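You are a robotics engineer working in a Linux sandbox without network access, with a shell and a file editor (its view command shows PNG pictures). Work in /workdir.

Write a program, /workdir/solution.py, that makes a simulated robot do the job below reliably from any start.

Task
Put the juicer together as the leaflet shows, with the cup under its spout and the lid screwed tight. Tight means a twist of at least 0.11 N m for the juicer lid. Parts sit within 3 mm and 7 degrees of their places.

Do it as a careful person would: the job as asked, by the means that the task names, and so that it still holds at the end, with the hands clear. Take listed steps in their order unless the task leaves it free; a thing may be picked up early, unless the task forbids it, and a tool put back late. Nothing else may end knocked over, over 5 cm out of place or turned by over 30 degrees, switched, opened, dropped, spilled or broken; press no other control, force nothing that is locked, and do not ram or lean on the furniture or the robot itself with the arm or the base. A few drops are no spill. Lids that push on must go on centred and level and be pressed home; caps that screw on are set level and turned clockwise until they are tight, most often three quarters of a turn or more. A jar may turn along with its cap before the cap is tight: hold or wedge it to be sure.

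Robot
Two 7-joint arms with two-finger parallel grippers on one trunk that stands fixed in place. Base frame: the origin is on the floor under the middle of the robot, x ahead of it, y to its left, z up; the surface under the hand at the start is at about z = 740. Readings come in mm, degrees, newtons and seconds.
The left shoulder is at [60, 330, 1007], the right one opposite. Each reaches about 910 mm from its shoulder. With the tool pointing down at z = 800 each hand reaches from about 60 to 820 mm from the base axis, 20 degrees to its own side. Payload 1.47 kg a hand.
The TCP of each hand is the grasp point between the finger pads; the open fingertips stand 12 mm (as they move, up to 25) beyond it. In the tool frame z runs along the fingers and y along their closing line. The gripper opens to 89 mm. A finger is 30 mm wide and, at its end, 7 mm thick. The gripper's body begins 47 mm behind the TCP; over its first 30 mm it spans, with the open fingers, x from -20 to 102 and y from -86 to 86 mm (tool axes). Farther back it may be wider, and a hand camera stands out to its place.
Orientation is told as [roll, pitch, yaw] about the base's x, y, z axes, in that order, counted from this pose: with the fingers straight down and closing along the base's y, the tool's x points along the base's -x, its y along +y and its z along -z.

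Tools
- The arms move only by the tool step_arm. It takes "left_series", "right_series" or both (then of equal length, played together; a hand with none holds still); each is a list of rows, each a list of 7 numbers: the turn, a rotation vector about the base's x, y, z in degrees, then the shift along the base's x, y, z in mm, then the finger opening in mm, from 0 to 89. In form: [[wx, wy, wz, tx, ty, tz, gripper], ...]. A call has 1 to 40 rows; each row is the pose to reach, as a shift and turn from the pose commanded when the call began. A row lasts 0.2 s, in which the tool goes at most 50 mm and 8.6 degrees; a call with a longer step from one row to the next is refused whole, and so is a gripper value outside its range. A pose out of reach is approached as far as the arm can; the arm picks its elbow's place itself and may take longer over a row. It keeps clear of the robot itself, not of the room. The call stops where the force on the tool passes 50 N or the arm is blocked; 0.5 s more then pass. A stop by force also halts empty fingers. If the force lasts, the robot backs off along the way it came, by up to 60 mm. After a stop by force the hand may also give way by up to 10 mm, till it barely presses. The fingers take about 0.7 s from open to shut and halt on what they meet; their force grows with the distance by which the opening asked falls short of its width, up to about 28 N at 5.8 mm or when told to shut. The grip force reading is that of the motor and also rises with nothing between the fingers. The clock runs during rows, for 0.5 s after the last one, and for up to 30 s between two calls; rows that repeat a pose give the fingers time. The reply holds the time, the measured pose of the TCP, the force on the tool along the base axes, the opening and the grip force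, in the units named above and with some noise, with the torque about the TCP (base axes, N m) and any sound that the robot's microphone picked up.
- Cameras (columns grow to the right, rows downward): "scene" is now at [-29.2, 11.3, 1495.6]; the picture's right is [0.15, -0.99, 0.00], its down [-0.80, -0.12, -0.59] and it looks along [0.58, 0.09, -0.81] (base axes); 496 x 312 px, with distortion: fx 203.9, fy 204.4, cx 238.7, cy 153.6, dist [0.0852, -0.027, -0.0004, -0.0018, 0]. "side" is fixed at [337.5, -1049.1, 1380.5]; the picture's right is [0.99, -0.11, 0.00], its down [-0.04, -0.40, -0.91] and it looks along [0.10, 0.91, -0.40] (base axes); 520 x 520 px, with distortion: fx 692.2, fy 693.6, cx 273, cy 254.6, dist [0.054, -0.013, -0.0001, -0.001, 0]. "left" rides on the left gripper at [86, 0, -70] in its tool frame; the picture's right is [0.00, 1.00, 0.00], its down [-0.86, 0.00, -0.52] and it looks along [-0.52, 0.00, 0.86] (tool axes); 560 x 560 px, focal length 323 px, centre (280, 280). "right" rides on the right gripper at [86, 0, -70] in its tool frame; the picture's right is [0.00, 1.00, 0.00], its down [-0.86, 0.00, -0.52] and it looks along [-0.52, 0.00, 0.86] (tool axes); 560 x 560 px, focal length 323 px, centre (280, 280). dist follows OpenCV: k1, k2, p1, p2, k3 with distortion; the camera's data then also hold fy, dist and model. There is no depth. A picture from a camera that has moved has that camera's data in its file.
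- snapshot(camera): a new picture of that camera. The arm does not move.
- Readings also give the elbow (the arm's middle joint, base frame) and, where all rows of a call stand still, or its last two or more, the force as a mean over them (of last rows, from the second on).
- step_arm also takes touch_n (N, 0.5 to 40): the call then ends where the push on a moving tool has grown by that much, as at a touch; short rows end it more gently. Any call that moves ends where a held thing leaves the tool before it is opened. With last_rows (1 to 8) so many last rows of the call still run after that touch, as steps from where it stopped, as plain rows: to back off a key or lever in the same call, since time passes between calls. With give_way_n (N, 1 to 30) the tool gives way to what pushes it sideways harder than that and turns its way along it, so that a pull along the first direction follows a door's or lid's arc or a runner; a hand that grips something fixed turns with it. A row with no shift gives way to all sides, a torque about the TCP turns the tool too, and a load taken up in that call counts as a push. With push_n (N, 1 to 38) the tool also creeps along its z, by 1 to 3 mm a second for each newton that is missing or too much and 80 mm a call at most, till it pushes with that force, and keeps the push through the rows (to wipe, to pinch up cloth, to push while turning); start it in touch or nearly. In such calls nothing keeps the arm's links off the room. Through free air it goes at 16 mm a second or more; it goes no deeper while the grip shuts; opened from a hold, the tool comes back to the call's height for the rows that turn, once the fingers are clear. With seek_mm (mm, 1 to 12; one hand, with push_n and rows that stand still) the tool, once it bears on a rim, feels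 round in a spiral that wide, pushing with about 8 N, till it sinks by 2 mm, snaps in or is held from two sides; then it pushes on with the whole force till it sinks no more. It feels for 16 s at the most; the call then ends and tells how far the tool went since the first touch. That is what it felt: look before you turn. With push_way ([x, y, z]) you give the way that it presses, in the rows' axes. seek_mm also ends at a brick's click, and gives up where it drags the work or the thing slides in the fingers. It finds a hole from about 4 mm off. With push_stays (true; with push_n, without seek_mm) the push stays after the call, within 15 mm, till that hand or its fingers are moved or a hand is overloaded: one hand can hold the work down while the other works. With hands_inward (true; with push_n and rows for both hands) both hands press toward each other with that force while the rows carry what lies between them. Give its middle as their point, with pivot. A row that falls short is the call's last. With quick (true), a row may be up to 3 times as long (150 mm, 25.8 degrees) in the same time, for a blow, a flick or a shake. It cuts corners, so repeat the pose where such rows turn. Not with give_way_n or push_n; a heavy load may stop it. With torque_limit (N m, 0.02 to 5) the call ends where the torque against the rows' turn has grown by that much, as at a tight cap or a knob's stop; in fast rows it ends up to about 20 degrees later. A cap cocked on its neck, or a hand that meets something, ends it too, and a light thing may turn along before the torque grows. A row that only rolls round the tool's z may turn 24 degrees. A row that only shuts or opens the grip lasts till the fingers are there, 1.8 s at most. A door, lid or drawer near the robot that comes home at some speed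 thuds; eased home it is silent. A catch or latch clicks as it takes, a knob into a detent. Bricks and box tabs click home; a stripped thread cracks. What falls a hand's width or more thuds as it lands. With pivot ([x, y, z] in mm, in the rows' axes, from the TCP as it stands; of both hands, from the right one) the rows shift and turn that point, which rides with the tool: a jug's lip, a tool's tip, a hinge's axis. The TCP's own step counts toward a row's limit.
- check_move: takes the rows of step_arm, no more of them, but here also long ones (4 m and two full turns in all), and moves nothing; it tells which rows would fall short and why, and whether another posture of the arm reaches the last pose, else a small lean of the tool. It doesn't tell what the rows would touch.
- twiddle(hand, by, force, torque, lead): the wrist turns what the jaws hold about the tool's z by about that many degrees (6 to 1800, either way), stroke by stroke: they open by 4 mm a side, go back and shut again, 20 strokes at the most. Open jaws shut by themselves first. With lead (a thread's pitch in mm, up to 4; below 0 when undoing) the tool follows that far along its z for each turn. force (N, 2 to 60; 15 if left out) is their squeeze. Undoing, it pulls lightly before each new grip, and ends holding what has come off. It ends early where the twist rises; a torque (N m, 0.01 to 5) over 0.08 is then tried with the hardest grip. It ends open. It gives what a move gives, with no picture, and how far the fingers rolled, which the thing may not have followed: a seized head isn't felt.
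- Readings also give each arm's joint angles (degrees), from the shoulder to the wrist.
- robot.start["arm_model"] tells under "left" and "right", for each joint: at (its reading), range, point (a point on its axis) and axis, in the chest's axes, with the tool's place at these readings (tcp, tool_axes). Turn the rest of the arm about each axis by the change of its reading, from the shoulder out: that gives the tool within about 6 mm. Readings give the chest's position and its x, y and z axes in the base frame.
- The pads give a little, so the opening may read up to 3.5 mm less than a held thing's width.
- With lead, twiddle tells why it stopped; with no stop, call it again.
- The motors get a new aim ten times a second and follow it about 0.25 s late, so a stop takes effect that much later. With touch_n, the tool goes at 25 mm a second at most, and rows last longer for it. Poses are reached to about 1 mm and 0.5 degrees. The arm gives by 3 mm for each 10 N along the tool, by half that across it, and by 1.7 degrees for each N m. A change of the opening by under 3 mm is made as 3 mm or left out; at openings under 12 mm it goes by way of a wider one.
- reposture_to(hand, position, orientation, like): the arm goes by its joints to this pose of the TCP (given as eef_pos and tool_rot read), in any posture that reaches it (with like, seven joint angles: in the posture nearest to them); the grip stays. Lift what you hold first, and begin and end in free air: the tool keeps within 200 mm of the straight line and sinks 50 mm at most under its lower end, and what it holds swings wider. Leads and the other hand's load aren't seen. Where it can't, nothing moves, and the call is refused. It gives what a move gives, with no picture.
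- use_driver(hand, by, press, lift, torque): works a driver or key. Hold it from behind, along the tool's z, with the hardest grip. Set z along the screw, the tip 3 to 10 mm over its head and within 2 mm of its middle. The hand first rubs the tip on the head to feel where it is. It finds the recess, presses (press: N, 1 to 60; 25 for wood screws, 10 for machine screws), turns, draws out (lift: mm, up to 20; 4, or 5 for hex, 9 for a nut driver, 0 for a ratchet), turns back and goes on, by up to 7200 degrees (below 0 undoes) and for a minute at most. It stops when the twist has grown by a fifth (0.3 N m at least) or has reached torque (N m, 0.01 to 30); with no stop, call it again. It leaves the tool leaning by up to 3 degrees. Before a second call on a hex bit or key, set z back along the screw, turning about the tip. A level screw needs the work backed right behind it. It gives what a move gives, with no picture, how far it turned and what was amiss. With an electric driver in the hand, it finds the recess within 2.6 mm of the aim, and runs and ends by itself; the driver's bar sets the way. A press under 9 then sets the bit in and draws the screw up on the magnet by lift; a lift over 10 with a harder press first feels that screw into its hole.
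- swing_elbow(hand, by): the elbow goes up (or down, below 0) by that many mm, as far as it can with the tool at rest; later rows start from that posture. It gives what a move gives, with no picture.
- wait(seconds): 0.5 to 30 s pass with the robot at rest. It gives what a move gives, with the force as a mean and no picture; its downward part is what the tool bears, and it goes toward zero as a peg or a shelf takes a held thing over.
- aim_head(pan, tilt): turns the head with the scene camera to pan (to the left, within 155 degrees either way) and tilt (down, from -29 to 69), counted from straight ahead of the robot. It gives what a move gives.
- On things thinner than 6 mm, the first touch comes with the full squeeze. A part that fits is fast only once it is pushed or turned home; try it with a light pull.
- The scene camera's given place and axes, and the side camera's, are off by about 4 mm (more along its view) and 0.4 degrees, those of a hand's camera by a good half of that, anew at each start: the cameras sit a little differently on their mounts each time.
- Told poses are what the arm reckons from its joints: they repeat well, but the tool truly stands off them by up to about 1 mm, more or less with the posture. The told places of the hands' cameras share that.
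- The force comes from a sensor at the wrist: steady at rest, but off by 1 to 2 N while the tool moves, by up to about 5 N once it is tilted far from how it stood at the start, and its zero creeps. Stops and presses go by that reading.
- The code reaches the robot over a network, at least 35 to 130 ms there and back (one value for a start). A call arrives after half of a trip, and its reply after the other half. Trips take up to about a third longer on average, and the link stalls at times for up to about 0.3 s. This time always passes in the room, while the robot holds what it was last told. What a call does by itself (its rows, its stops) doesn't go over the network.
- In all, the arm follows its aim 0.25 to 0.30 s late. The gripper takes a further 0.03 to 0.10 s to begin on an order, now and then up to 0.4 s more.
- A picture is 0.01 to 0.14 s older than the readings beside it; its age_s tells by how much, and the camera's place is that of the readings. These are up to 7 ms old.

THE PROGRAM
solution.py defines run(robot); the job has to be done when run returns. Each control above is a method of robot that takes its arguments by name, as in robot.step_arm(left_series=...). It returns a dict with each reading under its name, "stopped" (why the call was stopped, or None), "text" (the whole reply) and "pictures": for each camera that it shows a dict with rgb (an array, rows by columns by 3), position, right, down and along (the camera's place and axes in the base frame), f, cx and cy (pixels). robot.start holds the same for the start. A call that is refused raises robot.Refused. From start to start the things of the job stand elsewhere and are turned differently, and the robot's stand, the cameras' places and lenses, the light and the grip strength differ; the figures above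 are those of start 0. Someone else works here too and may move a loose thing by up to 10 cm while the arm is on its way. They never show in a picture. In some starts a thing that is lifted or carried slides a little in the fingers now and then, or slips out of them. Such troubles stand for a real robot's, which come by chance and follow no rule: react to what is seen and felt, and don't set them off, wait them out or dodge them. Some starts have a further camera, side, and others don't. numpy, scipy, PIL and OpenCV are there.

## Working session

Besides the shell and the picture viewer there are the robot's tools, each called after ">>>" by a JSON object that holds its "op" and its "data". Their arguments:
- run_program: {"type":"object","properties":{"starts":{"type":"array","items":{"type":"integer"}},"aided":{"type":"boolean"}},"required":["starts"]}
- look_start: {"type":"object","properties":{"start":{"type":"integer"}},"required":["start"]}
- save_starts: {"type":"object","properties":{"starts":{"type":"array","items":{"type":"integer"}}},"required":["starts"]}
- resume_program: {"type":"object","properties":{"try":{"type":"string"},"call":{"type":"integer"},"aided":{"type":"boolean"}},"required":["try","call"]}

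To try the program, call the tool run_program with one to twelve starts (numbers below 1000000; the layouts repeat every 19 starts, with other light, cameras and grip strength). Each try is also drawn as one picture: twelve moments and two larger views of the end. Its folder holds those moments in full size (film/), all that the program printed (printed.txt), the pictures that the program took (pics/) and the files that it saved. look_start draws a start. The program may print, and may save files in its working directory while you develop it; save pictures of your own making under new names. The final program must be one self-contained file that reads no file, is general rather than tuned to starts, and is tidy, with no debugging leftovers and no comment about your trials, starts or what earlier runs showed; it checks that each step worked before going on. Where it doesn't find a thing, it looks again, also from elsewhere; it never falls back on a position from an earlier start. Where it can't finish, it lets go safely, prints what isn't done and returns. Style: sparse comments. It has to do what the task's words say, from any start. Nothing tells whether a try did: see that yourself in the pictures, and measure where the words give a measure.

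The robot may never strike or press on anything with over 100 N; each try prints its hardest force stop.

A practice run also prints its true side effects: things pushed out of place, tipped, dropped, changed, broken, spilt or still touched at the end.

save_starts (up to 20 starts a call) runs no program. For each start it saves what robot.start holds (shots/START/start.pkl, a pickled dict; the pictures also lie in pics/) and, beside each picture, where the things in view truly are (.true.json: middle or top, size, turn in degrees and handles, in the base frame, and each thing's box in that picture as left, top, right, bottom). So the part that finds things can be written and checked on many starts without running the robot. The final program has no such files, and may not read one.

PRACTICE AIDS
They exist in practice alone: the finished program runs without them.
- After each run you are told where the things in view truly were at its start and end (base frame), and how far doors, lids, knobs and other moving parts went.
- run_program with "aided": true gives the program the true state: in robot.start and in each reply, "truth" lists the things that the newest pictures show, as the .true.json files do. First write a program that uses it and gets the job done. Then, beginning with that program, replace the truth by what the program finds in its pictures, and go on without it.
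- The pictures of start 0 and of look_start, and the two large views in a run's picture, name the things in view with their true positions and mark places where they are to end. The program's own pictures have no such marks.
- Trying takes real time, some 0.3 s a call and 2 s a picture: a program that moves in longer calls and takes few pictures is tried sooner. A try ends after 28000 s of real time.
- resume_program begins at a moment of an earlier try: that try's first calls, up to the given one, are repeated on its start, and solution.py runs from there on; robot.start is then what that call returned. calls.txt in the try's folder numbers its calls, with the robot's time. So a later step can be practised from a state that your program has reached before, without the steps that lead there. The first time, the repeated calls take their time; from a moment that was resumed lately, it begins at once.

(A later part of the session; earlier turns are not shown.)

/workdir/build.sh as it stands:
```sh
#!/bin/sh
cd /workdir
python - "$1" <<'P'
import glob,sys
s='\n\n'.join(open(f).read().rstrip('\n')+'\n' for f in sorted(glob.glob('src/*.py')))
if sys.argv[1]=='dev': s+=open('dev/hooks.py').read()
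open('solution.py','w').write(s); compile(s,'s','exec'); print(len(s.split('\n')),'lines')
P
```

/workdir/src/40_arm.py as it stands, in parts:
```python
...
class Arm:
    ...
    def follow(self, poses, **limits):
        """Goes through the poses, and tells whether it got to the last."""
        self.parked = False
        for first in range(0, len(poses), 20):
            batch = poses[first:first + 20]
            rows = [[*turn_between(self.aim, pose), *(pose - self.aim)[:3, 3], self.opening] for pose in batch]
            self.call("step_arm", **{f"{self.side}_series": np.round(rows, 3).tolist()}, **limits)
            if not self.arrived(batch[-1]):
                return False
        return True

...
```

```bash
cd /workdir && sed 's/  */ /g; s/\.0\b//g; s/juicer //; s/step_arm //' runs/025_start0/log.txt | cut -c1-200 | sed -n '9,75p'
```

```text
[41 106s] survey #9 cage [389. 102. 768.] err [0.1 1.3 0. ] lean 0/0
[41 106s] survey #9 sieve [ 641. -125. 774.] err [1.2 0.3 0. ] lean 0/0
[41 106s] survey #9 auger [364. 250. 778.] err [1.4 1.1 0. ] lean 0/0
[41 106s] survey #9 lid [ 373. -217. 783.] err [0.3 1. 0.5] lean 0/0
[41 106s] survey #9 pusher [385. -31. 786.] err [0.7 2.5 0. ] lean 0/0
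[41 106s] PICK cup left yaw 100 tilt 15 beta 15 room 97 j [ 50. 59. 0. 54. 9. 55. -35.]
[45 123s] reposture_to l [ 527.2 -244.3 974.3] F [0.5, 0.1, 0.7] j [ 48. 52. 2. 42. 7. 73. -33.] []
[48 126s] locate #10 sup 0.89/157 err [ 0. -0.8 0.5] lean 0/0
[51 129s] locate #11 sup 0.88/158 err [ 0.3 -0.5 0.5] lean 0/0
[57 137s] hold #12 sup 0.81/118 in hand [-19.5 0. 83.7] gap 56 err [ 0.2 -0.1 0.8] lean 0.5/0 j [ 48. 56. 3. 53. 6. 58. -34.]
[61 144s] hold #13 sup 0.84/120 in hand [-19.5 -0.2 84. ] gap 56 err [-0.1 0. 1.4] lean 0.2/0 j [ 5. 41. 9. 55. 5. 94. -134.]
[62 145s] ** INJECTED drop of cup at [628.9 169.1 984.6]
[63 146s] ** TRUTH MOVED juice cup [627, 168, 940] -> [610, 264, 775] tilt 100 during insert_cup l [629. 169. 985.]
[63 146s] l [628.9 169. 984.7] F [0.1, 0.2, 0.3] j [ 5. 34. 9. 66. 6. 90. -132.] ['heard: thud']
[64 147s] !! TROUBLE in insert the cup was dropped for practice #13 sup 0.84/120
[64 147s] RECOVER cup None [628.9 169. 984.7]
[70 154s] sorted #14 ['cup 0.20 [609. 265. 769.] 101']
[73 171s] reposture_to l [ 615.7 202.1 1130.1] F [0.2, 0.2, 0.1] j [ 14. 24. -1. 59. 0. 98. 103.] []
[75 172s] sorted #15 ['cup 0.39 [609. 265. 769.] 101']
[79 187s] sorted #16 ['cup 0.60 [609. 265. 769.] 101']
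[79 187s] ** FOUND #16 cup [609. 265. 776.] err [-0.9 0.7 0.9] lean 100.8/100
[79 187s] PICK cup left yaw 120 tilt 23 beta 90 room 324 j [ -0. 39. 0. 92. 21. 63. -74.]
[83 211s] locate #17 sup 0.62/163 err [-0. 0.1 0.7] lean 100.5/100
[86 215s] locate #18 sup 0.60/162 err [-0.1 0.4 0.6] lean 100.3/100
[92 223s] hold #19 sup 0.65/76 in hand [36.5 0.5 11.8] gap 55.6 err [-0.7 0.6 0.1] lean 100.4/100 j [-14. 37. 18. 91. 9. 66. -64.]
[92 223s] SET DOWN [500. -60.]
[96 230s] hold #20 sup 0.77/74 in hand [36.6 0.2 11.5] gap 55.6 err [0.7 0.7 0.8] lean 89.9/89 j [ 13. 27. 37. 87. -17. 72. -92.]
[99 240s] l [495.2 -63.8 780.5] F [0.3, 0, 0.4] j [ 15. 41. 32. 98. -27. 49. -86.] ["stopped in row 18 (left hand): the force on the tool changed by as much as was asked; the commanded pose now lies o
[100 242s] ** TRUTH MOVED juice cup [499, -61, 769] -> [497, -58, 769] tilt 90 during down_cup l [495. -63. 780.]
[102 245s] PICK cup right yaw -149 tilt 22 beta 70 room 332 j [ 36. 38. 0. 94. -10. 69. 8.]
[106 269s] reposture_to r [ 510.5 -38.7 1078.5] F [0.1, 0.4, 0.1] j [ 38. 39. 0. 43. -10. 119. 2.] []
[109 274s] locate #21 sup 0.72/162 err [ 0.6 0. -0.6] lean 90.1/90
[112 277s] locate #22 sup 0.76/161 err [ 0.6 0.1 -0.6] lean 90.1/90
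[118 285s] hold #23 sup 0.90/113 in hand [-36.8 0.1 24.4] gap 56 err [ 0.9 -0.1 0.6] lean 90.3/90 j [ 35. 35. 2. 92. -10. 74. 8.]
[118 285s] SET DOWN [560. -60.]
[123 294s] hold #24 sup 0.57/114 in hand [-37.9 -0.2 25.3] gap 55.6 err [ 1.1 -1.3 -0.1] lean 15.3/13 j [ 56. 25. -10. 104. -56. 69. 123.]
[126 302s] r [553.4 -52.8 792.2] F [0.3, -0.1, 1.1] j [ 58. 40. -12. 104. -58. 60. 134.] ["stopped in row 6 (right hand): the force on the tool changed by as much as was asked; the commanded pose now 
[127 303s] ** TRUTH MOVED juice cup [560, -59, 787] -> [551, -53, 782] tilt 0 during down_cup r [553. -53. 792.]
[129 306s] PICK cup left yaw 134 tilt 0 beta 0 room 266 j [38. 38. 0. 87. -0. 55. -8.]
[133 317s] reposture_to r [ 320.2 -480.4 1119.9] F [0.3, 0, 0.1] j [-30. -33. 0. 122. 0. 91. 110.] []
[135 323s] reposture_to l [ 553. -52.9 1090.3] F [0.2, -0.3, -0.2] j [ 37. 39. 2. 41. -1. 100. -8.] []
[138 327s] locate #25 sup 0.70/161 err [ 0.2 -0.3 0.5] lean 0/0
[141 330s] locate #26 sup 0.64/161 err [ 0.2 -0.1 0.5] lean 0/0
[147 338s] hold #27 sup 0.76/114 in hand [ 0.3 0.4 83.3] gap 56 err [-0.2 0.2 1.6] lean 0.5/0 j [36. 35. 3. 85. -2. 60. -7.]
[151 343s] hold #28 sup 0.85/117 in hand [ 2.6 0.2 86.8] gap 55.6 err [0.8 0.5 0.9] lean 1.3/1 j [ 24. 29. -13. 76. 6. 77. 25.]
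[151 343s] stack #28 sup 0.78/91 err [ 3.4 0.7 -1.6] lean 0/0 dyaw -0
[156 351s] hold #29 sup 0.94/116 in hand [ 3. 0.1 86.7] gap 55.6 err [0.6 0.5 1.3] lean 0.3/0 j [ 23. 34. -12. 86. 8. 63. 23.]
[156 351s] stack #29 sup 0.77/128 err [-1.4 -0.2 -0.9] lean 0/0 dyaw 0.4
[158 355s] l [649.5 184.3 840.5] F [2.3, 0.2, 0.4] j [ 23. 35. -12. 89. 9. 58. 23.] ["stopped in row 8 (left hand): the force on the tool changed by as much as was asked; the commanded pose now lies o
[159 372s] l [651.1 182.6 840.1] F [-1.5, 2.8, 9.3] j [ 23. 36. -11. 88. 8. 58. 25.] ['the left tool went since the first touch: [1.8, -1.4, -0.4]']
[159 372s] inserted [ 3.3 -1.2 2.3] F [-1.5, 2.8, 9.3]
[164 378s] !! NOT SEATED #30 sup 0.92/161 [ 4.8 -0.8 2.9] err [1.8 0.1 2.4] lean 1.6/0 TRUE [ 0.4 -0.9] [752, 837]
[164 378s] PICK cup left yaw -144 tilt 13 beta 15 room 197 j [10. 42. 0. 76. 11. 71. 42.]
[169 384s] locate #31 sup 0.87/162 err [1.5 0.7 2.9] lean 1/0
[172 387s] locate #32 sup 0.80/162 err [1.1 0.4 2.6] lean 0.8/0
[178 395s] hold #33 sup 0.76/121 in hand [19. -0.1 87.1] gap 56.4 err [0.5 0.7 1.5] lean 0.8/1 j [ 17. 42. -11. 71. 17. 79. 40.]
[182 399s] hold #34 sup 0.78/121 in hand [19. -0.3 87.1] gap 56.4 err [-0.1 0.4 0.5] lean 0.3/1 j [ 15. 41. -10. 55. 16. 96. 42.]
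[182 399s] stack #34 sup 0.77/189 err [ 1.2 0.4 -0.1] lean 0/0 dyaw 0
[187 407s] hold #35 sup 0.77/121 in hand [19.1 -0. 87.1] gap 56.4 err [0.2 0.1 1.3] lean 0.1/1 j [ 16. 42. -10. 70. 17. 79. 39.]
[187 407s] stack #35 sup 0.70/200 err [ 0.3 0.2 -0.3] lean 0/0 dyaw -0.3
[189 410s] l [654.2 185.6 842.6] F [0.3, 0.6, 0.3] j [ 18. 44. -12. 73. 19. 75. 37.] ["stopped in row 8 (left hand): the force on the tool changed by as much as was asked; the commanded pose now lies 
[189 410s] inserted [0.8 0.2 1.8] F [0.3, 0.6, 0.3]
[194 416s] seated #36 sup 0.87/162 [2.1 0.9 2.6] err [1.8 1. 2.8] lean 0.8/0 TRUE [ 0.4 -0.9] [752, 837]
[194 416s] PICK bowl left yaw 131 tilt 0 beta 0 room 428 j [ -4. 13. 0. 126. 0. 42. -53.]
[199 423s] locate #37 sup 0.61/346 err [0.1 0.2 0. ] lean 0/0 dyaw -0.1
[202 426s] locate #38 sup 0.63/327 err [0.1 0.3 0. ] lean 0/0 dyaw -0.1
[208 433s] hold #39 sup 0.56/250 in hand [ -0.4 -53.8 91.6] gap 4.8 err [-0.2 1.4 -0.6] lean 0.1/0 dyaw 0.3 j [ 6. 9. -10. 123. 2. 48. -54.]
```

```bash
cd /workdir && ./build.sh dev
```

```text
1557 lines
```

>>> {"op": "run_program", "data": {"starts": [114,115,116,117,118,119,120,121,122,123], "aided": true}}

```text
start 114: the program ran to its end; ended at 439 s after 251 calls; force stops 0; side effects: none; picture: runs/026_start114/film.png
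truly, at the start (base frame, mm): juicer motor middle [583.0, 166.0, 816.0], turned 15.0 degrees; juice cup middle [530.0, -259.0, 782.0], turned -52.0 degrees; juicer bowl middle [576.0, 374.0, 782.0], turned -98.0 degrees; wiper cage middle [389.0, 101.0, 768.0], turned -178.0 degrees; juicer sieve middle [640.0, -125.0, 774.0], turned -145.0 degrees; juicer auger middle [363.0, 249.0, 778.0], turned 169.0 degrees; food pusher middle [384.0, -33.0, 786.0], turned -19.0 degrees; juicer lid middle [373.0, -218.0, 783.0], turned -33.0 degrees
truly, at the end (base frame, mm): juicer motor middle [583.0, 165.0, 816.0], turned 14.0 degrees; juice cup middle [650.0, 183.0, 794.0], turned -118.0 degrees; juicer bowl middle [566.0, 162.0, 902.0], turned 14.0 degrees; wiper cage middle [543.0, 156.0, 893.0], turned 176.0 degrees; juicer sieve middle [543.0, 156.0, 899.0], turned -132.0 degrees; juicer auger middle [543.0, 156.0, 907.0], turned 163.0 degrees; food pusher middle [543.0, 155.0, 1001.0], turned 8.0 degrees; juicer lid middle [543.0, 156.0, 977.0], turned 89.0 degrees; carrying handle middle [395.0, 685.0, 830.0], turned -90.0 degrees; lolly stick middle [445.0, 685.0, 809.0], turned -90.0 degrees; lolly stick middle [505.0, 685.0, 809.0], turned -90.0 degrees; lolly stick middle [565.0, 685.0, 809.0], turned -90.0 degrees
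The juicer is assembled and its lid is tight.
real 317 cpu 43

start 115: the program ran to its end; ended at 438 s after 251 calls; force stops 0; side effects: none; picture: runs/026_start115/film.png
truly, at the start (base frame, mm): juicer motor middle [566.0, 142.0, 816.0], turned -8.0 degrees; juice cup middle [786.0, -247.0, 782.0], turned 17.0 degrees; juicer bowl middle [609.0, 395.0, 782.0], turned -88.0 degrees; wiper cage middle [461.0, 365.0, 768.0], turned 162.0 degrees; juicer sieve middle [639.0, -141.0, 774.0], turned -96.0 degrees; juicer auger middle [390.0, 148.0, 778.0], turned -159.0 degrees; food pusher middle [495.0, -260.0, 786.0], turned -57.0 degrees; juicer lid middle [379.0, -105.0, 783.0], turned 61.0 degrees
truly, at the end (base frame, mm): juicer motor middle [566.0, 142.0, 816.0], turned -8.0 degrees; juice cup middle [635.0, 132.0, 794.0], turned 59.0 degrees; juicer bowl middle [549.0, 143.0, 902.0], turned -12.0 degrees; wiper cage middle [525.0, 147.0, 893.0], turned 133.0 degrees; juicer sieve middle [525.0, 148.0, 899.0], turned -36.0 degrees; juicer auger middle [525.0, 148.0, 907.0], turned -139.0 degrees; food pusher middle [526.0, 147.0, 1001.0], turned -24.0 degrees; juicer lid middle [525.0, 148.0, 977.0], turned -180.0 degrees; carrying handle middle [395.0, 685.0, 830.0], turned -90.0 degrees; lolly stick middle [445.0, 685.0, 809.0], turned -90.0 degrees; lolly stick middle [505.0, 685.0, 809.0], turned -90.0 degrees; lolly stick middle [565.0, 685.0, 809.0], turned -90.0 degrees
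The juicer is assembled and its lid is tight.
real 302 cpu 28

start 116: the program ran to its end; ended at 691 s after 366 calls; force stops 0; side effects: none; picture: runs/026_start116/film.png
truly, at the start (base frame, mm): juicer motor middle [390.0, 82.0, 816.0], turned -48.0 degrees; juice cup middle [630.0, -156.0, 782.0], turned -140.0 degrees; juicer bowl middle [482.0, 289.0, 782.0], turned -7.0 degrees; wiper cage middle [309.0, 322.0, 768.0], turned 63.0 degrees; juicer sieve middle [453.0, -123.0, 774.0], turned -88.0 degrees; juicer auger middle [340.0, 440.0, 778.0], turned -86.0 degrees; food pusher middle [387.0, -249.0, 786.0], turned -158.0 degrees; juicer lid middle [308.0, -130.0, 783.0], turned 172.0 degrees
truly, at the end (base frame, mm): juicer motor middle [390.0, 82.0, 816.0], turned -48.0 degrees; juice cup middle [435.0, 31.0, 794.0], turned 42.0 degrees; juicer bowl middle [379.0, 94.0, 902.0], turned -50.0 degrees; wiper cage middle [363.0, 113.0, 893.0], turned 33.0 degrees; juicer sieve middle [363.0, 113.0, 899.0], turned -67.0 degrees; juicer auger middle [363.0, 113.0, 907.0], turned -43.0 degrees; food pusher middle [364.0, 112.0, 1001.0], turned -177.0 degrees; juicer lid middle [363.0, 113.0, 977.0], turned -78.0 degrees; carrying handle middle [295.0, 685.0, 830.0], turned -90.0 degrees; lolly stick middle [345.0, 685.0, 809.0], turned -90.0 degrees; lolly stick middle [405.0, 685.0, 809.0], turned -90.0 degrees; lolly stick middle [465.0, 685.0, 809.0], turned -90.0 degrees; lolly stick middle [525.0, 685.0, 809.0], turned -90.0 degrees; stick holder middle [420.0, 685.0, 780.0], turned -90.0 degrees; napkin middle [417.0, -691.0, 757.0], its own corners [[443.0, -604.0, 741.0], [443.0, -728.0, 756.0], [451.0, -843.0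, 741.0], [324.0, -628.0, 741.0]], 35% lying open
Setback: the auger slipped out of the fingers.
Setback: the fingers met something over the auger.
Setback: the fingers met something over the auger.
Setback: the pusher slipped out of the fingers.
The juicer is assembled and its lid is tight.
real 491 cpu 120

start 117: the program ran to its end; ended at 381 s after 213 calls; force stops 0; side effects: none; picture: runs/026_start117/film.png
truly, at the start (base frame, mm): juicer motor middle [534.0, 56.0, 816.0], turned 2.0 degrees; juice cup middle [596.0, -308.0, 782.0], turned 89.0 degrees; juicer bowl middle [544.0, 294.0, 782.0], turned -62.0 degrees; wiper cage middle [326.0, 134.0, 768.0], turned -143.0 degrees; juicer sieve middle [658.0, -157.0, 774.0], turned -72.0 degrees; juicer auger middle [396.0, 384.0, 778.0], turned -170.0 degrees; food pusher middle [443.0, -322.0, 786.0], turned -90.0 degrees; juicer lid middle [425.0, -117.0, 783.0], turned -77.0 degrees; juicer leaflet middle [803.0, 160.0, 873.0], turned -96.0 degrees
truly, at the end (base frame, mm): juicer motor middle [534.0, 56.0, 816.0], turned 1.0 degrees; juice cup middle [604.0, 57.0, 794.0], turned 121.0 degrees; juicer bowl middle [517.0, 56.0, 902.0], turned 1.0 degrees; wiper cage middle [493.0, 55.0, 893.0], turned -141.0 degrees; juicer sieve middle [493.0, 55.0, 899.0], turned -50.0 degrees; juicer auger middle [493.0, 55.0, 907.0], turned 151.0 degrees; food pusher middle [493.0, 56.0, 1001.0], turned -48.0 degrees; juicer lid middle [493.0, 56.0, 978.0], turned 35.0 degrees; carrying handle middle [345.0, 635.0, 830.0], turned -90.0 degrees; lolly stick middle [395.0, 635.0, 809.0], turned -90.0 degrees; lolly stick middle [455.0, 635.0, 809.0], turned -90.0 degrees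; lolly stick middle [515.0, 635.0, 809.0], turned -90.0 degrees; stick holder middle [470.0, 635.0, 780.0], turned -90.0 degrees; lolly stick middle [575.0, 635.0, 809.0], turned -90.0 degrees
The juicer is assembled and its lid is tight.
real 273 cpu 24

start 118: the program ran to its end; ended at 368 s after 210 calls; force stops 0; side effects: none; picture: runs/026_start118/film.png
truly, at the start (base frame, mm): juicer motor middle [608.0, -19.0, 816.0], turned 5.0 degrees; juice cup middle [587.0, -389.0, 782.0], turned -86.0 degrees; juicer bowl middle [561.0, 191.0, 782.0], turned -125.0 degrees; wiper cage middle [416.0, -22.0, 768.0], turned -104.0 degrees; juicer sieve middle [676.0, -204.0, 774.0], turned 89.0 degrees; juicer auger middle [401.0, 357.0, 778.0], turned -59.0 degrees; food pusher middle [410.0, -339.0, 786.0], turned 101.0 degrees; juicer lid middle [462.0, -218.0, 783.0], turned -74.0 degrees
truly, at the end (base frame, mm): juicer motor middle [608.0, -19.0, 816.0], turned 5.0 degrees; juice cup middle [677.0, -13.0, 794.0], turned -110.0 degrees; juicer bowl middle [591.0, -21.0, 902.0], turned 4.0 degrees; wiper cage middle [567.0, -22.0, 893.0], turned -98.0 degrees; juicer sieve middle [567.0, -22.0, 899.0], turned 114.0 degrees; juicer auger middle [567.0, -23.0, 907.0], turned -85.0 degrees; food pusher middle [566.0, -22.0, 1001.0], turned 136.0 degrees; juicer lid middle [567.0, -22.0, 977.0], turned 32.0 degrees; carrying handle middle [395.0, 585.0, 830.0], turned -90.0 degrees; lolly stick middle [445.0, 585.0, 809.0], turned -90.0 degrees; lolly stick middle [505.0, 585.0, 809.0], turned -90.0 degrees; lolly stick middle [565.0, 585.0, 809.0], turned -90.0 degrees; stick holder middle [520.0, 585.0, 780.0], turned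 -90.0 degrees; lolly stick middle [625.0, 585.0, 809.0], turned -90.0 degrees
The juicer is assembled and its lid is tight.
real 261 cpu 23

start 119: the program ran to its end; ended at 674 s after 367 calls; force stops 0; side effects: none; picture: runs/026_start119/film.png
truly, at the start (base frame, mm): juicer motor middle [559.0, 85.0, 816.0], turned 15.0 degrees; juice cup middle [679.0, -282.0, 782.0], turned -46.0 degrees; juicer bowl middle [701.0, 373.0, 782.0], turned 0.0 degrees; wiper cage middle [427.0, 283.0, 768.0], turned 99.0 degrees; juicer sieve middle [671.0, -151.0, 774.0], turned -103.0 degrees; juicer auger middle [481.0, 519.0, 778.0], turned 71.0 degrees; food pusher middle [513.0, -305.0, 786.0], turned 175.0 degrees; juicer lid middle [505.0, -155.0, 783.0], turned -59.0 degrees; napkin middle [567.0, -691.0, 757.0], its own corners [[593.0, -604.0, 741.0], [593.0, -728.0, 756.0], [601.0, -842.0, 741.0], [474.0, -628.0, 741.0]], 35% lying open
truly, at the end (base frame, mm): juicer motor middle [559.0, 85.0, 816.0], turned 15.0 degrees; juice cup middle [626.0, 102.0, 794.0], turned -88.0 degrees; juicer bowl middle [544.0, 80.0, 902.0], turned 14.0 degrees; wiper cage middle [520.0, 75.0, 893.0], turned 74.0 degrees; juicer sieve middle [520.0, 74.0, 899.0], turned -108.0 degrees; juicer auger middle [520.0, 74.0, 907.0], turned 49.0 degrees; food pusher middle [519.0, 74.0, 1001.0], turned -119.0 degrees; juicer lid middle [520.0, 74.0, 977.0], turned 38.0 degrees; carrying handle middle [445.0, 685.0, 830.0], turned -90.0 degrees; lolly stick middle [495.0, 685.0, 809.0], turned -90.0 degrees; lolly stick middle [555.0, 685.0, 809.0], turned -90.0 degrees
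Setback: the auger slipped out of the fingers.
Setback: the lid slipped out of the fingers.
The juicer is assembled and its lid is tight.
real 455 cpu 73

start 120: the program ran to its end; ended at 362 s after 207 calls; force stops 0; side effects: none; picture: runs/026_start120/film.png
truly, at the start (base frame, mm): juicer motor middle [504.0, 57.0, 816.0], turned 27.0 degrees; juice cup middle [763.0, -318.0, 782.0], turned 131.0 degrees; juicer bowl middle [566.0, 349.0, 782.0], turned -92.0 degrees; wiper cage middle [408.0, 265.0, 768.0], turned -2.0 degrees; juicer sieve middle [629.0, -171.0, 774.0], turned -72.0 degrees; juicer auger middle [374.0, 389.0, 778.0], turned 46.0 degrees; food pusher middle [495.0, -318.0, 786.0], turned 97.0 degrees; juicer lid middle [422.0, -154.0, 783.0], turned 173.0 degrees
truly, at the end (base frame, mm): juicer motor middle [504.0, 57.0, 816.0], turned 27.0 degrees; juice cup middle [566.0, 89.0, 794.0], turned 87.0 degrees; juicer bowl middle [489.0, 50.0, 902.0], turned 26.0 degrees; wiper cage middle [468.0, 40.0, 893.0], turned -38.0 degrees; juicer sieve middle [467.0, 39.0, 899.0], turned -48.0 degrees; juicer auger middle [467.0, 39.0, 907.0], turned 1.0 degrees; food pusher middle [467.0, 40.0, 1001.0], turned 135.0 degrees; juicer lid middle [468.0, 39.0, 977.0], turned -73.0 degrees; carrying handle middle [395.0, 635.0, 830.0], turned -90.0 degrees; lolly stick middle [445.0, 635.0, 809.0], turned -90.0 degrees; lolly stick middle [505.0, 635.0, 809.0], turned -90.0 degrees; lolly stick middle [565.0, 635.0, 809.0], turned -90.0 degrees; stick holder middle [520.0, 635.0, 780.0], turned -90.0 degrees
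The juicer is assembled and its lid is tight.
real 257 cpu 21

start 121: the program ran to its end; ended at 368 s after 210 calls; force stops 0; side effects: none; picture: runs/026_start121/film.png
truly, at the start (base frame, mm): juicer motor middle [459.0, 25.0, 816.0], turned 177.0 degrees; juice cup middle [674.0, -296.0, 782.0], turned 179.0 degrees; juicer bowl middle [441.0, 237.0, 782.0], turned -108.0 degrees; wiper cage middle [415.0, 478.0, 768.0], turned -152.0 degrees; juicer sieve middle [509.0, -184.0, 774.0], turned -136.0 degrees; juicer auger middle [233.0, 90.0, 778.0], turned -80.0 degrees; food pusher middle [360.0, -130.0, 786.0], turned -141.0 degrees; juicer lid middle [312.0, -255.0, 783.0], turned -174.0 degrees
truly, at the end (base frame, mm): juicer motor middle [459.0, 25.0, 816.0], turned 177.0 degrees; juice cup middle [389.0, 29.0, 794.0], turned -154.0 degrees; juicer bowl middle [475.0, 24.0, 902.0], turned 176.0 degrees; wiper cage middle [499.0, 22.0, 893.0], turned 155.0 degrees; juicer sieve middle [499.0, 22.0, 899.0], turned -119.0 degrees; juicer auger middle [499.0, 22.0, 907.0], turned -54.0 degrees; food pusher middle [500.0, 21.0, 1001.0], turned -114.0 degrees; juicer lid middle [499.0, 22.0, 977.0], turned -67.0 degrees; carrying handle middle [295.0, 635.0, 830.0], turned -90.0 degrees; lolly stick middle [345.0, 635.0, 809.0], turned -90.0 degrees; lolly stick middle [405.0, 635.0, 809.0], turned -90.0 degrees; lolly stick middle [465.0, 635.0, 809.0], turned -90.0 degrees; lolly stick middle [525.0, 635.0, 809.0], turned -90.0 degrees; stick holder middle [420.0, 635.0, 780.0], turned -90.0 degrees
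The juicer is assembled and its lid is tight.
real 261 cpu 24

start 122: the program ran to its end; ended at 366 s after 212 calls; force stops 0; side effects: none; picture: runs/026_start122/film.png
truly, at the start (base frame, mm): juicer motor middle [466.0, 78.0, 816.0], turned 87.0 degrees; juice cup middle [632.0, 123.0, 782.0], turned -96.0 degrees; juicer bowl middle [591.0, 446.0, 782.0], turned 14.0 degrees; wiper cage middle [674.0, 246.0, 768.0], turned -97.0 degrees; juicer sieve middle [683.0, -116.0, 774.0], turned 78.0 degrees; juicer auger middle [419.0, 335.0, 778.0], turned 42.0 degrees; food pusher middle [521.0, -196.0, 786.0], turned 3.0 degrees; juicer lid middle [378.0, -216.0, 783.0], turned 142.0 degrees
truly, at the end (base frame, mm): juicer motor middle [466.0, 78.0, 816.0], turned 87.0 degrees; juice cup middle [471.0, 147.0, 794.0], turned -159.0 degrees; juicer bowl middle [466.0, 62.0, 902.0], turned 87.0 degrees; wiper cage middle [465.0, 38.0, 893.0], turned -121.0 degrees; juicer sieve middle [465.0, 38.0, 899.0], turned 94.0 degrees; juicer auger middle [465.0, 37.0, 907.0], turned 9.0 degrees; food pusher middle [464.0, 38.0, 1001.0], turned 30.0 degrees; juicer lid middle [465.0, 38.0, 977.0], turned -112.0 degrees; carrying handle middle [395.0, 685.0, 830.0], turned -90.0 degrees; lolly stick middle [445.0, 685.0, 809.0], turned -90.0 degrees; lolly stick middle [505.0, 685.0, 809.0], turned -90.0 degrees; lolly stick middle [565.0, 685.0, 809.0], turned -90.0 degrees
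The juicer is assembled and its lid is tight.
real 264 cpu 22

start 123: the program ran to its end; ended at 417 s after 235 calls; force stops 0; side effects: none; picture: runs/026_start123/film.png
truly, at the start (base frame, mm): juicer motor middle [477.0, -91.0, 816.0], turned -4.0 degrees; juice cup middle [533.0, -436.0, 782.0], turned 11.0 degrees; juicer bowl middle [524.0, 220.0, 782.0], turned 46.0 degrees; wiper cage middle [289.0, 12.0, 768.0], turned -95.0 degrees; juicer sieve middle [562.0, -312.0, 774.0], turned 107.0 degrees; juicer auger middle [302.0, 328.0, 778.0], turned -5.0 degrees; food pusher middle [304.0, -418.0, 786.0], turned 129.0 degrees; juicer lid middle [339.0, -290.0, 783.0], turned 85.0 degrees
truly, at the end (base frame, mm): juicer motor middle [477.0, -92.0, 816.0], turned -4.0 degrees; juice cup middle [547.0, -96.0, 794.0], turned -30.0 degrees; juicer bowl middle [460.0, -91.0, 902.0], turned -5.0 degrees; wiper cage middle [436.0, -88.0, 893.0], turned -90.0 degrees; juicer sieve middle [436.0, -89.0, 899.0], turned 142.0 degrees; juicer auger middle [436.0, -89.0, 907.0], turned -42.0 degrees; food pusher middle [435.0, -88.0, 1001.0], turned -175.0 degrees; juicer lid middle [436.0, -89.0, 977.0], turned -170.0 degrees; carrying handle middle [295.0, 535.0, 830.0], turned -90.0 degrees; lolly stick middle [345.0, 535.0, 809.0], turned -90.0 degrees; lolly stick middle [405.0, 535.0, 809.0], turned -90.0 degrees; lolly stick middle [465.0, 535.0, 809.0], turned -90.0 degrees; lolly stick middle [525.0, 535.0, 809.0], turned -90.0 degrees; stick holder middle [420.0, 535.0, 780.0], turned -90.0 degrees
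Setback: the auger slipped out of the fingers.
The juicer is assembled and its lid is tight.
real 296 cpu 44
```

>>> {"op": "run_program", "data": {"starts": [124,125,126,127,128,129,130,131,132], "aided": true}}

```text
start 124: the program ran to its end; ended at 555 s after 310 calls; force stops 0; side effects: none; picture: runs/027_start124/film.png
truly, at the start (base frame, mm): juicer motor middle [604.0, 82.0, 816.0], turned -112.0 degrees; juice cup middle [617.0, -265.0, 782.0], turned -42.0 degrees; juicer bowl middle [653.0, 359.0, 782.0], turned 138.0 degrees; wiper cage middle [432.0, 213.0, 768.0], turned -92.0 degrees; juicer sieve middle [583.0, -122.0, 774.0], turned -175.0 degrees; juicer auger middle [491.0, 359.0, 778.0], turned -139.0 degrees; food pusher middle [480.0, -159.0, 786.0], turned -88.0 degrees; juicer lid middle [407.0, -46.0, 783.0], turned -174.0 degrees
truly, at the end (base frame, mm): juicer motor middle [603.0, 82.0, 816.0], turned -112.0 degrees; juice cup middle [577.0, 18.0, 794.0], turned -49.0 degrees; juicer bowl middle [610.0, 97.0, 902.0], turned -114.0 degrees; wiper cage middle [619.0, 119.0, 893.0], turned -97.0 degrees; juicer sieve middle [619.0, 119.0, 899.0], turned -149.0 degrees; juicer auger middle [619.0, 120.0, 907.0], turned 141.0 degrees; food pusher middle [620.0, 118.0, 1001.0], turned -49.0 degrees; juicer lid middle [619.0, 119.0, 977.0], turned -67.0 degrees; carrying handle middle [395.0, 685.0, 830.0], turned -90.0 degrees; lolly stick middle [445.0, 685.0, 809.0], turned -90.0 degrees; lolly stick middle [505.0, 685.0, 809.0], turned -90.0 degrees; lolly stick middle [565.0, 685.0, 809.0], turned -90.0 degrees
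Setback: the bowl slipped out of the fingers.
Setback: the auger slipped out of the fingers.
Setback: the lid slipped out of the fingers.
The juicer is assembled and its lid is tight.
real 422 cpu 91

start 125: the program ran to its end; ended at 477 s after 264 calls; force stops 0; side effects: none; picture: runs/027_start125/film.png
truly, at the start (base frame, mm): juicer motor middle [597.0, -76.0, 816.0], turned -129.0 degrees; juice cup middle [648.0, -416.0, 782.0], turned -9.0 degrees; juicer bowl middle [515.0, 160.0, 782.0], turned -169.0 degrees; wiper cage middle [401.0, 2.0, 768.0], turned 85.0 degrees; juicer sieve middle [654.0, -294.0, 774.0], turned -116.0 degrees; juicer auger middle [440.0, 336.0, 778.0], turned -45.0 degrees; food pusher middle [534.0, -395.0, 786.0], turned -105.0 degrees; juicer lid middle [382.0, -159.0, 783.0], turned -4.0 degrees
truly, at the end (base frame, mm): juicer motor middle [597.0, -76.0, 816.0], turned -129.0 degrees; juice cup middle [554.0, -130.0, 794.0], turned 12.0 degrees; juicer bowl middle [607.0, -62.0, 902.0], turned -130.0 degrees; wiper cage middle [623.0, -44.0, 893.0], turned 76.0 degrees; juicer sieve middle [623.0, -43.0, 899.0], turned -96.0 degrees; juicer auger middle [623.0, -44.0, 907.0], turned -145.0 degrees; food pusher middle [624.0, -44.0, 1001.0], turned -39.0 degrees; juicer lid middle [623.0, -43.0, 977.0], turned 86.0 degrees; carrying handle middle [395.0, 535.0, 830.0], turned -90.0 degrees; lolly stick middle [445.0, 535.0, 809.0], turned -90.0 degrees; lolly stick middle [505.0, 535.0, 809.0], turned -90.0 degrees; lolly stick middle [565.0, 535.0, 809.0], turned -90.0 degrees; stick holder middle [520.0, 535.0, 780.0], turned -90.0 degrees; lolly stick middle [625.0, 535.0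, 809.0], turned -90.0 degrees
Setback: the cup is not where it was.
The juicer is assembled and its lid is tight.
real 338 cpu 43

start 126: the program ran to its end; ended at 379 s after 224 calls; force stops 0; side effects: none; picture: runs/027_start126/film.png
truly, at the start (base frame, mm): juicer motor middle [613.0, 71.0, 816.0], turned -90.0 degrees; juice cup middle [476.0, -7.0, 782.0], turned -1.0 degrees; juicer bowl middle [570.0, 315.0, 782.0], turned -136.0 degrees; wiper cage middle [373.0, 378.0, 768.0], turned -55.0 degrees; juicer sieve middle [603.0, -131.0, 774.0], turned 58.0 degrees; juicer auger middle [344.0, 95.0, 778.0], turned 178.0 degrees; food pusher middle [436.0, 170.0, 786.0], turned -10.0 degrees; juicer lid middle [422.0, -157.0, 783.0], turned -88.0 degrees
truly, at the end (base frame, mm): juicer motor middle [612.0, 71.0, 816.0], turned -90.0 degrees; juice cup middle [614.0, 2.0, 794.0], turned -1.0 degrees; juicer bowl middle [612.0, 87.0, 902.0], turned -91.0 degrees; wiper cage middle [613.0, 111.0, 893.0], turned -85.0 degrees; juicer sieve middle [613.0, 111.0, 899.0], turned 77.0 degrees; juicer auger middle [613.0, 111.0, 907.0], turned 176.0 degrees; food pusher middle [613.0, 110.0, 1001.0], turned -10.0 degrees; juicer lid middle [613.0, 111.0, 977.0], turned -69.0 degrees; carrying handle middle [345.0, 685.0, 830.0], turned -90.0 degrees; lolly stick middle [395.0, 685.0, 809.0], turned -90.0 degrees; lolly stick middle [455.0, 685.0, 809.0], turned -90.0 degrees; lolly stick middle [515.0, 685.0, 809.0], turned -90.0 degrees; lolly stick middle [575.0, 685.0, 809.0], turned -90.0 degrees; stick holder middle [470.0, 685.0, 780.0], turned -90.0 degrees; napkin middle [467.0, -691.0, 757.0], its own corners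 [[493.0, -604.0, 741.0], [493.0, -728.0, 756.0], [501.0, -843.0, 741.0], [374.0, -628.0, 741.0]], 35% lying open
The juicer is assembled and its lid is tight.
real 282 cpu 31

start 127: the program ran to its end; ended at 417 s after 235 calls; force stops 0; side effects: none; picture: runs/027_start127/film.png
truly, at the start (base frame, mm): juicer motor middle [501.0, -38.0, 816.0], turned -167.0 degrees; juice cup middle [602.0, -413.0, 782.0], turned 34.0 degrees; juicer bowl middle [627.0, 241.0, 782.0], turned -171.0 degrees; wiper cage middle [407.0, 207.0, 768.0], turned 134.0 degrees; juicer sieve middle [572.0, -292.0, 774.0], turned -174.0 degrees; juicer auger middle [368.0, 346.0, 778.0], turned 100.0 degrees; food pusher middle [374.0, -343.0, 786.0], turned -133.0 degrees; juicer lid middle [370.0, -216.0, 783.0], turned -90.0 degrees
truly, at the end (base frame, mm): juicer motor middle [501.0, -37.0, 816.0], turned -167.0 degrees; juice cup middle [434.0, -53.0, 794.0], turned 66.0 degrees; juicer bowl middle [516.0, -33.0, 902.0], turned -171.0 degrees; wiper cage middle [539.0, -29.0, 893.0], turned 102.0 degrees; juicer sieve middle [540.0, -29.0, 899.0], turned -154.0 degrees; juicer auger middle [540.0, -29.0, 907.0], turned 70.0 degrees; food pusher middle [539.0, -28.0, 1001.0], turned -90.0 degrees; juicer lid middle [540.0, -29.0, 977.0], turned 18.0 degrees; carrying handle middle [345.0, 585.0, 830.0], turned -90.0 degrees; lolly stick middle [395.0, 585.0, 809.0], turned -90.0 degrees; lolly stick middle [455.0, 585.0, 809.0], turned -90.0 degrees; lolly stick middle [515.0, 585.0, 809.0], turned -90.0 degrees; stick holder middle [470.0, 585.0, 780.0], turned -90.0 degrees; lolly stick middle [575.0, 585.0, 809.0], turned -90.0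 degrees
Setback: the cup is not where it was.
The juicer is assembled and its lid is tight.
real 302 cpu 36

start 128: the program ran to its end; ended at 426 s after 231 calls; force stops 0; side effects: none; picture: runs/027_start128/film.png
truly, at the start (base frame, mm): juicer motor middle [504.0, 32.0, 816.0], turned 7.0 degrees; juice cup middle [552.0, -321.0, 782.0], turned 22.0 degrees; juicer bowl middle [508.0, 422.0, 782.0], turned 82.0 degrees; wiper cage middle [406.0, 232.0, 768.0], turned 170.0 degrees; juicer sieve middle [631.0, -168.0, 774.0], turned 15.0 degrees; juicer auger middle [671.0, 40.0, 778.0], turned -175.0 degrees; food pusher middle [440.0, -124.0, 786.0], turned -99.0 degrees; juicer lid middle [419.0, -265.0, 783.0], turned 4.0 degrees
truly, at the end (base frame, mm): juicer motor middle [504.0, 32.0, 816.0], turned 6.0 degrees; juice cup middle [573.0, 39.0, 794.0], turned -92.0 degrees; juicer bowl middle [488.0, 29.0, 902.0], turned 4.0 degrees; wiper cage middle [465.0, 27.0, 893.0], turned 137.0 degrees; juicer sieve middle [464.0, 27.0, 899.0], turned 29.0 degrees; juicer auger middle [464.0, 27.0, 907.0], turned 180.0 degrees; food pusher middle [465.0, 26.0, 1001.0], turned -82.0 degrees; juicer lid middle [464.0, 27.0, 977.0], turned 119.0 degrees; carrying handle middle [395.0, 635.0, 830.0], turned -90.0 degrees; lolly stick middle [445.0, 635.0, 809.0], turned -90.0 degrees; lolly stick middle [505.0, 635.0, 809.0], turned -90.0 degrees; lolly stick middle [565.0, 635.0, 809.0], turned -90.0 degrees; stick holder middle [520.0, 635.0, 780.0], turned -90.0 degrees
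Setback: the cage is not where it was.
The juicer is assembled and its lid is tight.
real 311 cpu 37

start 129: the program ran to its end; ended at 421 s after 232 calls; force stops 0; side effects: none; picture: runs/027_start129/film.png
truly, at the start (base frame, mm): juicer motor middle [491.0, 9.0, 816.0], turned 102.0 degrees; juice cup middle [563.0, -327.0, 782.0], turned 93.0 degrees; juicer bowl middle [489.0, 265.0, 782.0], turned 128.0 degrees; wiper cage middle [310.0, -22.0, 768.0], turned -161.0 degrees; juicer sieve middle [574.0, -196.0, 774.0], turned -82.0 degrees; juicer auger middle [273.0, 228.0, 778.0], turned -175.0 degrees; food pusher middle [458.0, -225.0, 786.0], turned -138.0 degrees; juicer lid middle [303.0, -251.0, 783.0], turned -4.0 degrees
truly, at the end (base frame, mm): juicer motor middle [492.0, 9.0, 816.0], turned 102.0 degrees; juice cup middle [477.0, 77.0, 794.0], turned 95.0 degrees; juicer bowl middle [494.0, -7.0, 902.0], turned 102.0 degrees; wiper cage middle [500.0, -30.0, 893.0], turned -159.0 degrees; juicer sieve middle [500.0, -30.0, 899.0], turned -69.0 degrees; juicer auger middle [500.0, -30.0, 907.0], turned 169.0 degrees; food pusher middle [499.0, -30.0, 1001.0], turned -117.0 degrees; juicer lid middle [499.0, -30.0, 977.0], turned 109.0 degrees; carrying handle middle [295.0, 635.0, 830.0], turned -90.0 degrees; lolly stick middle [345.0, 635.0, 809.0], turned -90.0 degrees; lolly stick middle [405.0, 635.0, 809.0], turned -90.0 degrees; lolly stick middle [465.0, 635.0, 809.0], turned -90.0 degrees; lolly stick middle [525.0, 635.0, 809.0], turned -90.0 degrees; stick holder middle [420.0, 635.0, 780.0], turned -90.0 degrees
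Setback: the cage is not where it was.
The juicer is assembled and its lid is tight.
real 307 cpu 36

start 130: the program ran to its end; ended at 258 s after 98 calls; force stops 0; side effects: none; picture: runs/027_start130/film.png
truly, at the start (base frame, mm): juicer motor middle [565.0, 17.0, 816.0], turned 101.0 degrees; juice cup middle [475.0, -158.0, 782.0], turned 174.0 degrees; juicer bowl middle [606.0, 238.0, 782.0], turned -86.0 degrees; wiper cage middle [400.0, 315.0, 768.0], turned 88.0 degrees; juicer sieve middle [595.0, -265.0, 774.0], turned 163.0 degrees; juicer auger middle [415.0, 441.0, 778.0], turned 88.0 degrees; food pusher middle [332.0, -21.0, 786.0], turned -161.0 degrees; juicer lid middle [341.0, -168.0, 783.0], turned 10.0 degrees
truly, at the end (base frame, mm): juicer motor middle [565.0, 17.0, 816.0], turned 101.0 degrees; juice cup middle [-405.0, 658.0, 29.0], turned -171.0 degrees; juicer bowl middle [606.0, 238.0, 782.0], turned -85.0 degrees; wiper cage middle [400.0, 315.0, 768.0], turned 88.0 degrees; juicer sieve middle [595.0, -265.0, 774.0], turned 163.0 degrees; juicer auger middle [415.0, 441.0, 778.0], turned 88.0 degrees; food pusher middle [332.0, -21.0, 786.0], turned -161.0 degrees; juicer lid middle [341.0, -168.0, 783.0], turned 10.0 degrees; carrying handle middle [345.0, 635.0, 830.0], turned -90.0 degrees; lolly stick middle [395.0, 635.0, 809.0], turned -90.0 degrees; lolly stick middle [455.0, 635.0, 809.0], turned -90.0 degrees; lolly stick middle [515.0, 635.0, 809.0], turned -90.0 degrees; lolly stick middle [575.0, 635.0, 809.0], turned -90.0 degrees; stick holder middle [470.0, 635.0, 780.0], turned -90.0 degrees
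Setback: the cup slipped out of the fingers.
The cup is not to be seen.
Stopped: the cup could not be put in.
Not in place: cup, bowl, cage, sieve, auger, lid, pusher.
real 233 cpu 93

start 131: the program ran to its end; ended at 413 s after 238 calls; force stops 0; side effects: none; picture: runs/027_start131/film.png
truly, at the start (base frame, mm): juicer motor middle [611.0, 140.0, 816.0], turned -71.0 degrees; juice cup middle [454.0, -103.0, 782.0], turned 91.0 degrees; juicer bowl middle [532.0, 529.0, 782.0], turned 117.0 degrees; wiper cage middle [398.0, 207.0, 768.0], turned -61.0 degrees; juicer sieve middle [577.0, -76.0, 774.0], turned 169.0 degrees; juicer auger middle [407.0, 366.0, 778.0], turned -128.0 degrees; food pusher middle [693.0, -199.0, 786.0], turned 11.0 degrees; juicer lid middle [398.0, 52.0, 783.0], turned 83.0 degrees
truly, at the end (base frame, mm): juicer motor middle [610.0, 140.0, 816.0], turned -71.0 degrees; juice cup middle [634.0, 74.0, 794.0], turned 91.0 degrees; juicer bowl middle [604.0, 155.0, 902.0], turned -73.0 degrees; wiper cage middle [597.0, 177.0, 893.0], turned -65.0 degrees; juicer sieve middle [597.0, 178.0, 899.0], turned 165.0 degrees; juicer auger middle [597.0, 178.0, 907.0], turned -162.0 degrees; food pusher middle [598.0, 178.0, 1001.0], turned 71.0 degrees; juicer lid middle [597.0, 178.0, 977.0], turned 168.0 degrees; carrying handle middle [395.0, 735.0, 830.0], turned -90.0 degrees; lolly stick middle [445.0, 735.0, 809.0], turned -90.0 degrees; lolly stick middle [505.0, 735.0, 809.0], turned -90.0 degrees; napkin middle [517.0, -642.0, 757.0], its own corners [[543.0, -554.0, 741.0], [543.0, -679.0, 756.0], [551.0, -793.0, 741.0], [424.0, -578.0, 741.0]], 35% lying open
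The juicer is assembled and its lid is tight.
real 310 cpu 35

start 132: the program ran to its end; ended at 392 s after 227 calls; force stops 0; side effects: none; picture: runs/027_start132/film.png
truly, at the start (base frame, mm): juicer motor middle [344.0, 85.0, 816.0], turned 98.0 degrees; juice cup middle [601.0, -235.0, 782.0], turned 90.0 degrees; juicer bowl middle [534.0, 250.0, 782.0], turned 75.0 degrees; wiper cage middle [341.0, 298.0, 768.0], turned -81.0 degrees; juicer sieve middle [495.0, -84.0, 774.0], turned 2.0 degrees; juicer auger middle [349.0, 445.0, 778.0], turned -22.0 degrees; food pusher middle [496.0, -213.0, 786.0], turned 11.0 degrees; juicer lid middle [278.0, -182.0, 783.0], turned 168.0 degrees
truly, at the end (base frame, mm): juicer motor middle [344.0, 85.0, 816.0], turned 97.0 degrees; juice cup middle [335.0, 155.0, 794.0], turned 96.0 degrees; juicer bowl middle [346.0, 69.0, 902.0], turned 96.0 degrees; wiper cage middle [348.0, 45.0, 893.0], turned -92.0 degrees; juicer sieve middle [349.0, 45.0, 899.0], turned 30.0 degrees; juicer auger middle [349.0, 45.0, 907.0], turned -83.0 degrees; food pusher middle [348.0, 46.0, 1001.0], turned 48.0 degrees; juicer lid middle [349.0, 45.0, 977.0], turned -75.0 degrees; carrying handle middle [295.0, 685.0, 830.0], turned -90.0 degrees; lolly stick middle [345.0, 685.0, 809.0], turned -90.0 degrees; lolly stick middle [405.0, 685.0, 809.0], turned -90.0 degrees; lolly stick middle [465.0, 685.0, 809.0], turned -90.0 degrees; lolly stick middle [525.0, 685.0, 809.0], turned -90.0 degrees; stick holder middle [420.0, 685.0, 780.0], turned -90.0 degrees; napkin middle [417.0, -691.0, 757.0], its own corners [[443.0, -604.0, 741.0], [443.0, -728.0, 756.0], [451.0, -843.0, 741.0],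 [324.0, -628.0, 741.0]], 35% lying open
Setback: the cup is not where it was.
The juicer is assembled and its lid is tight.
real 290 cpu 33
```

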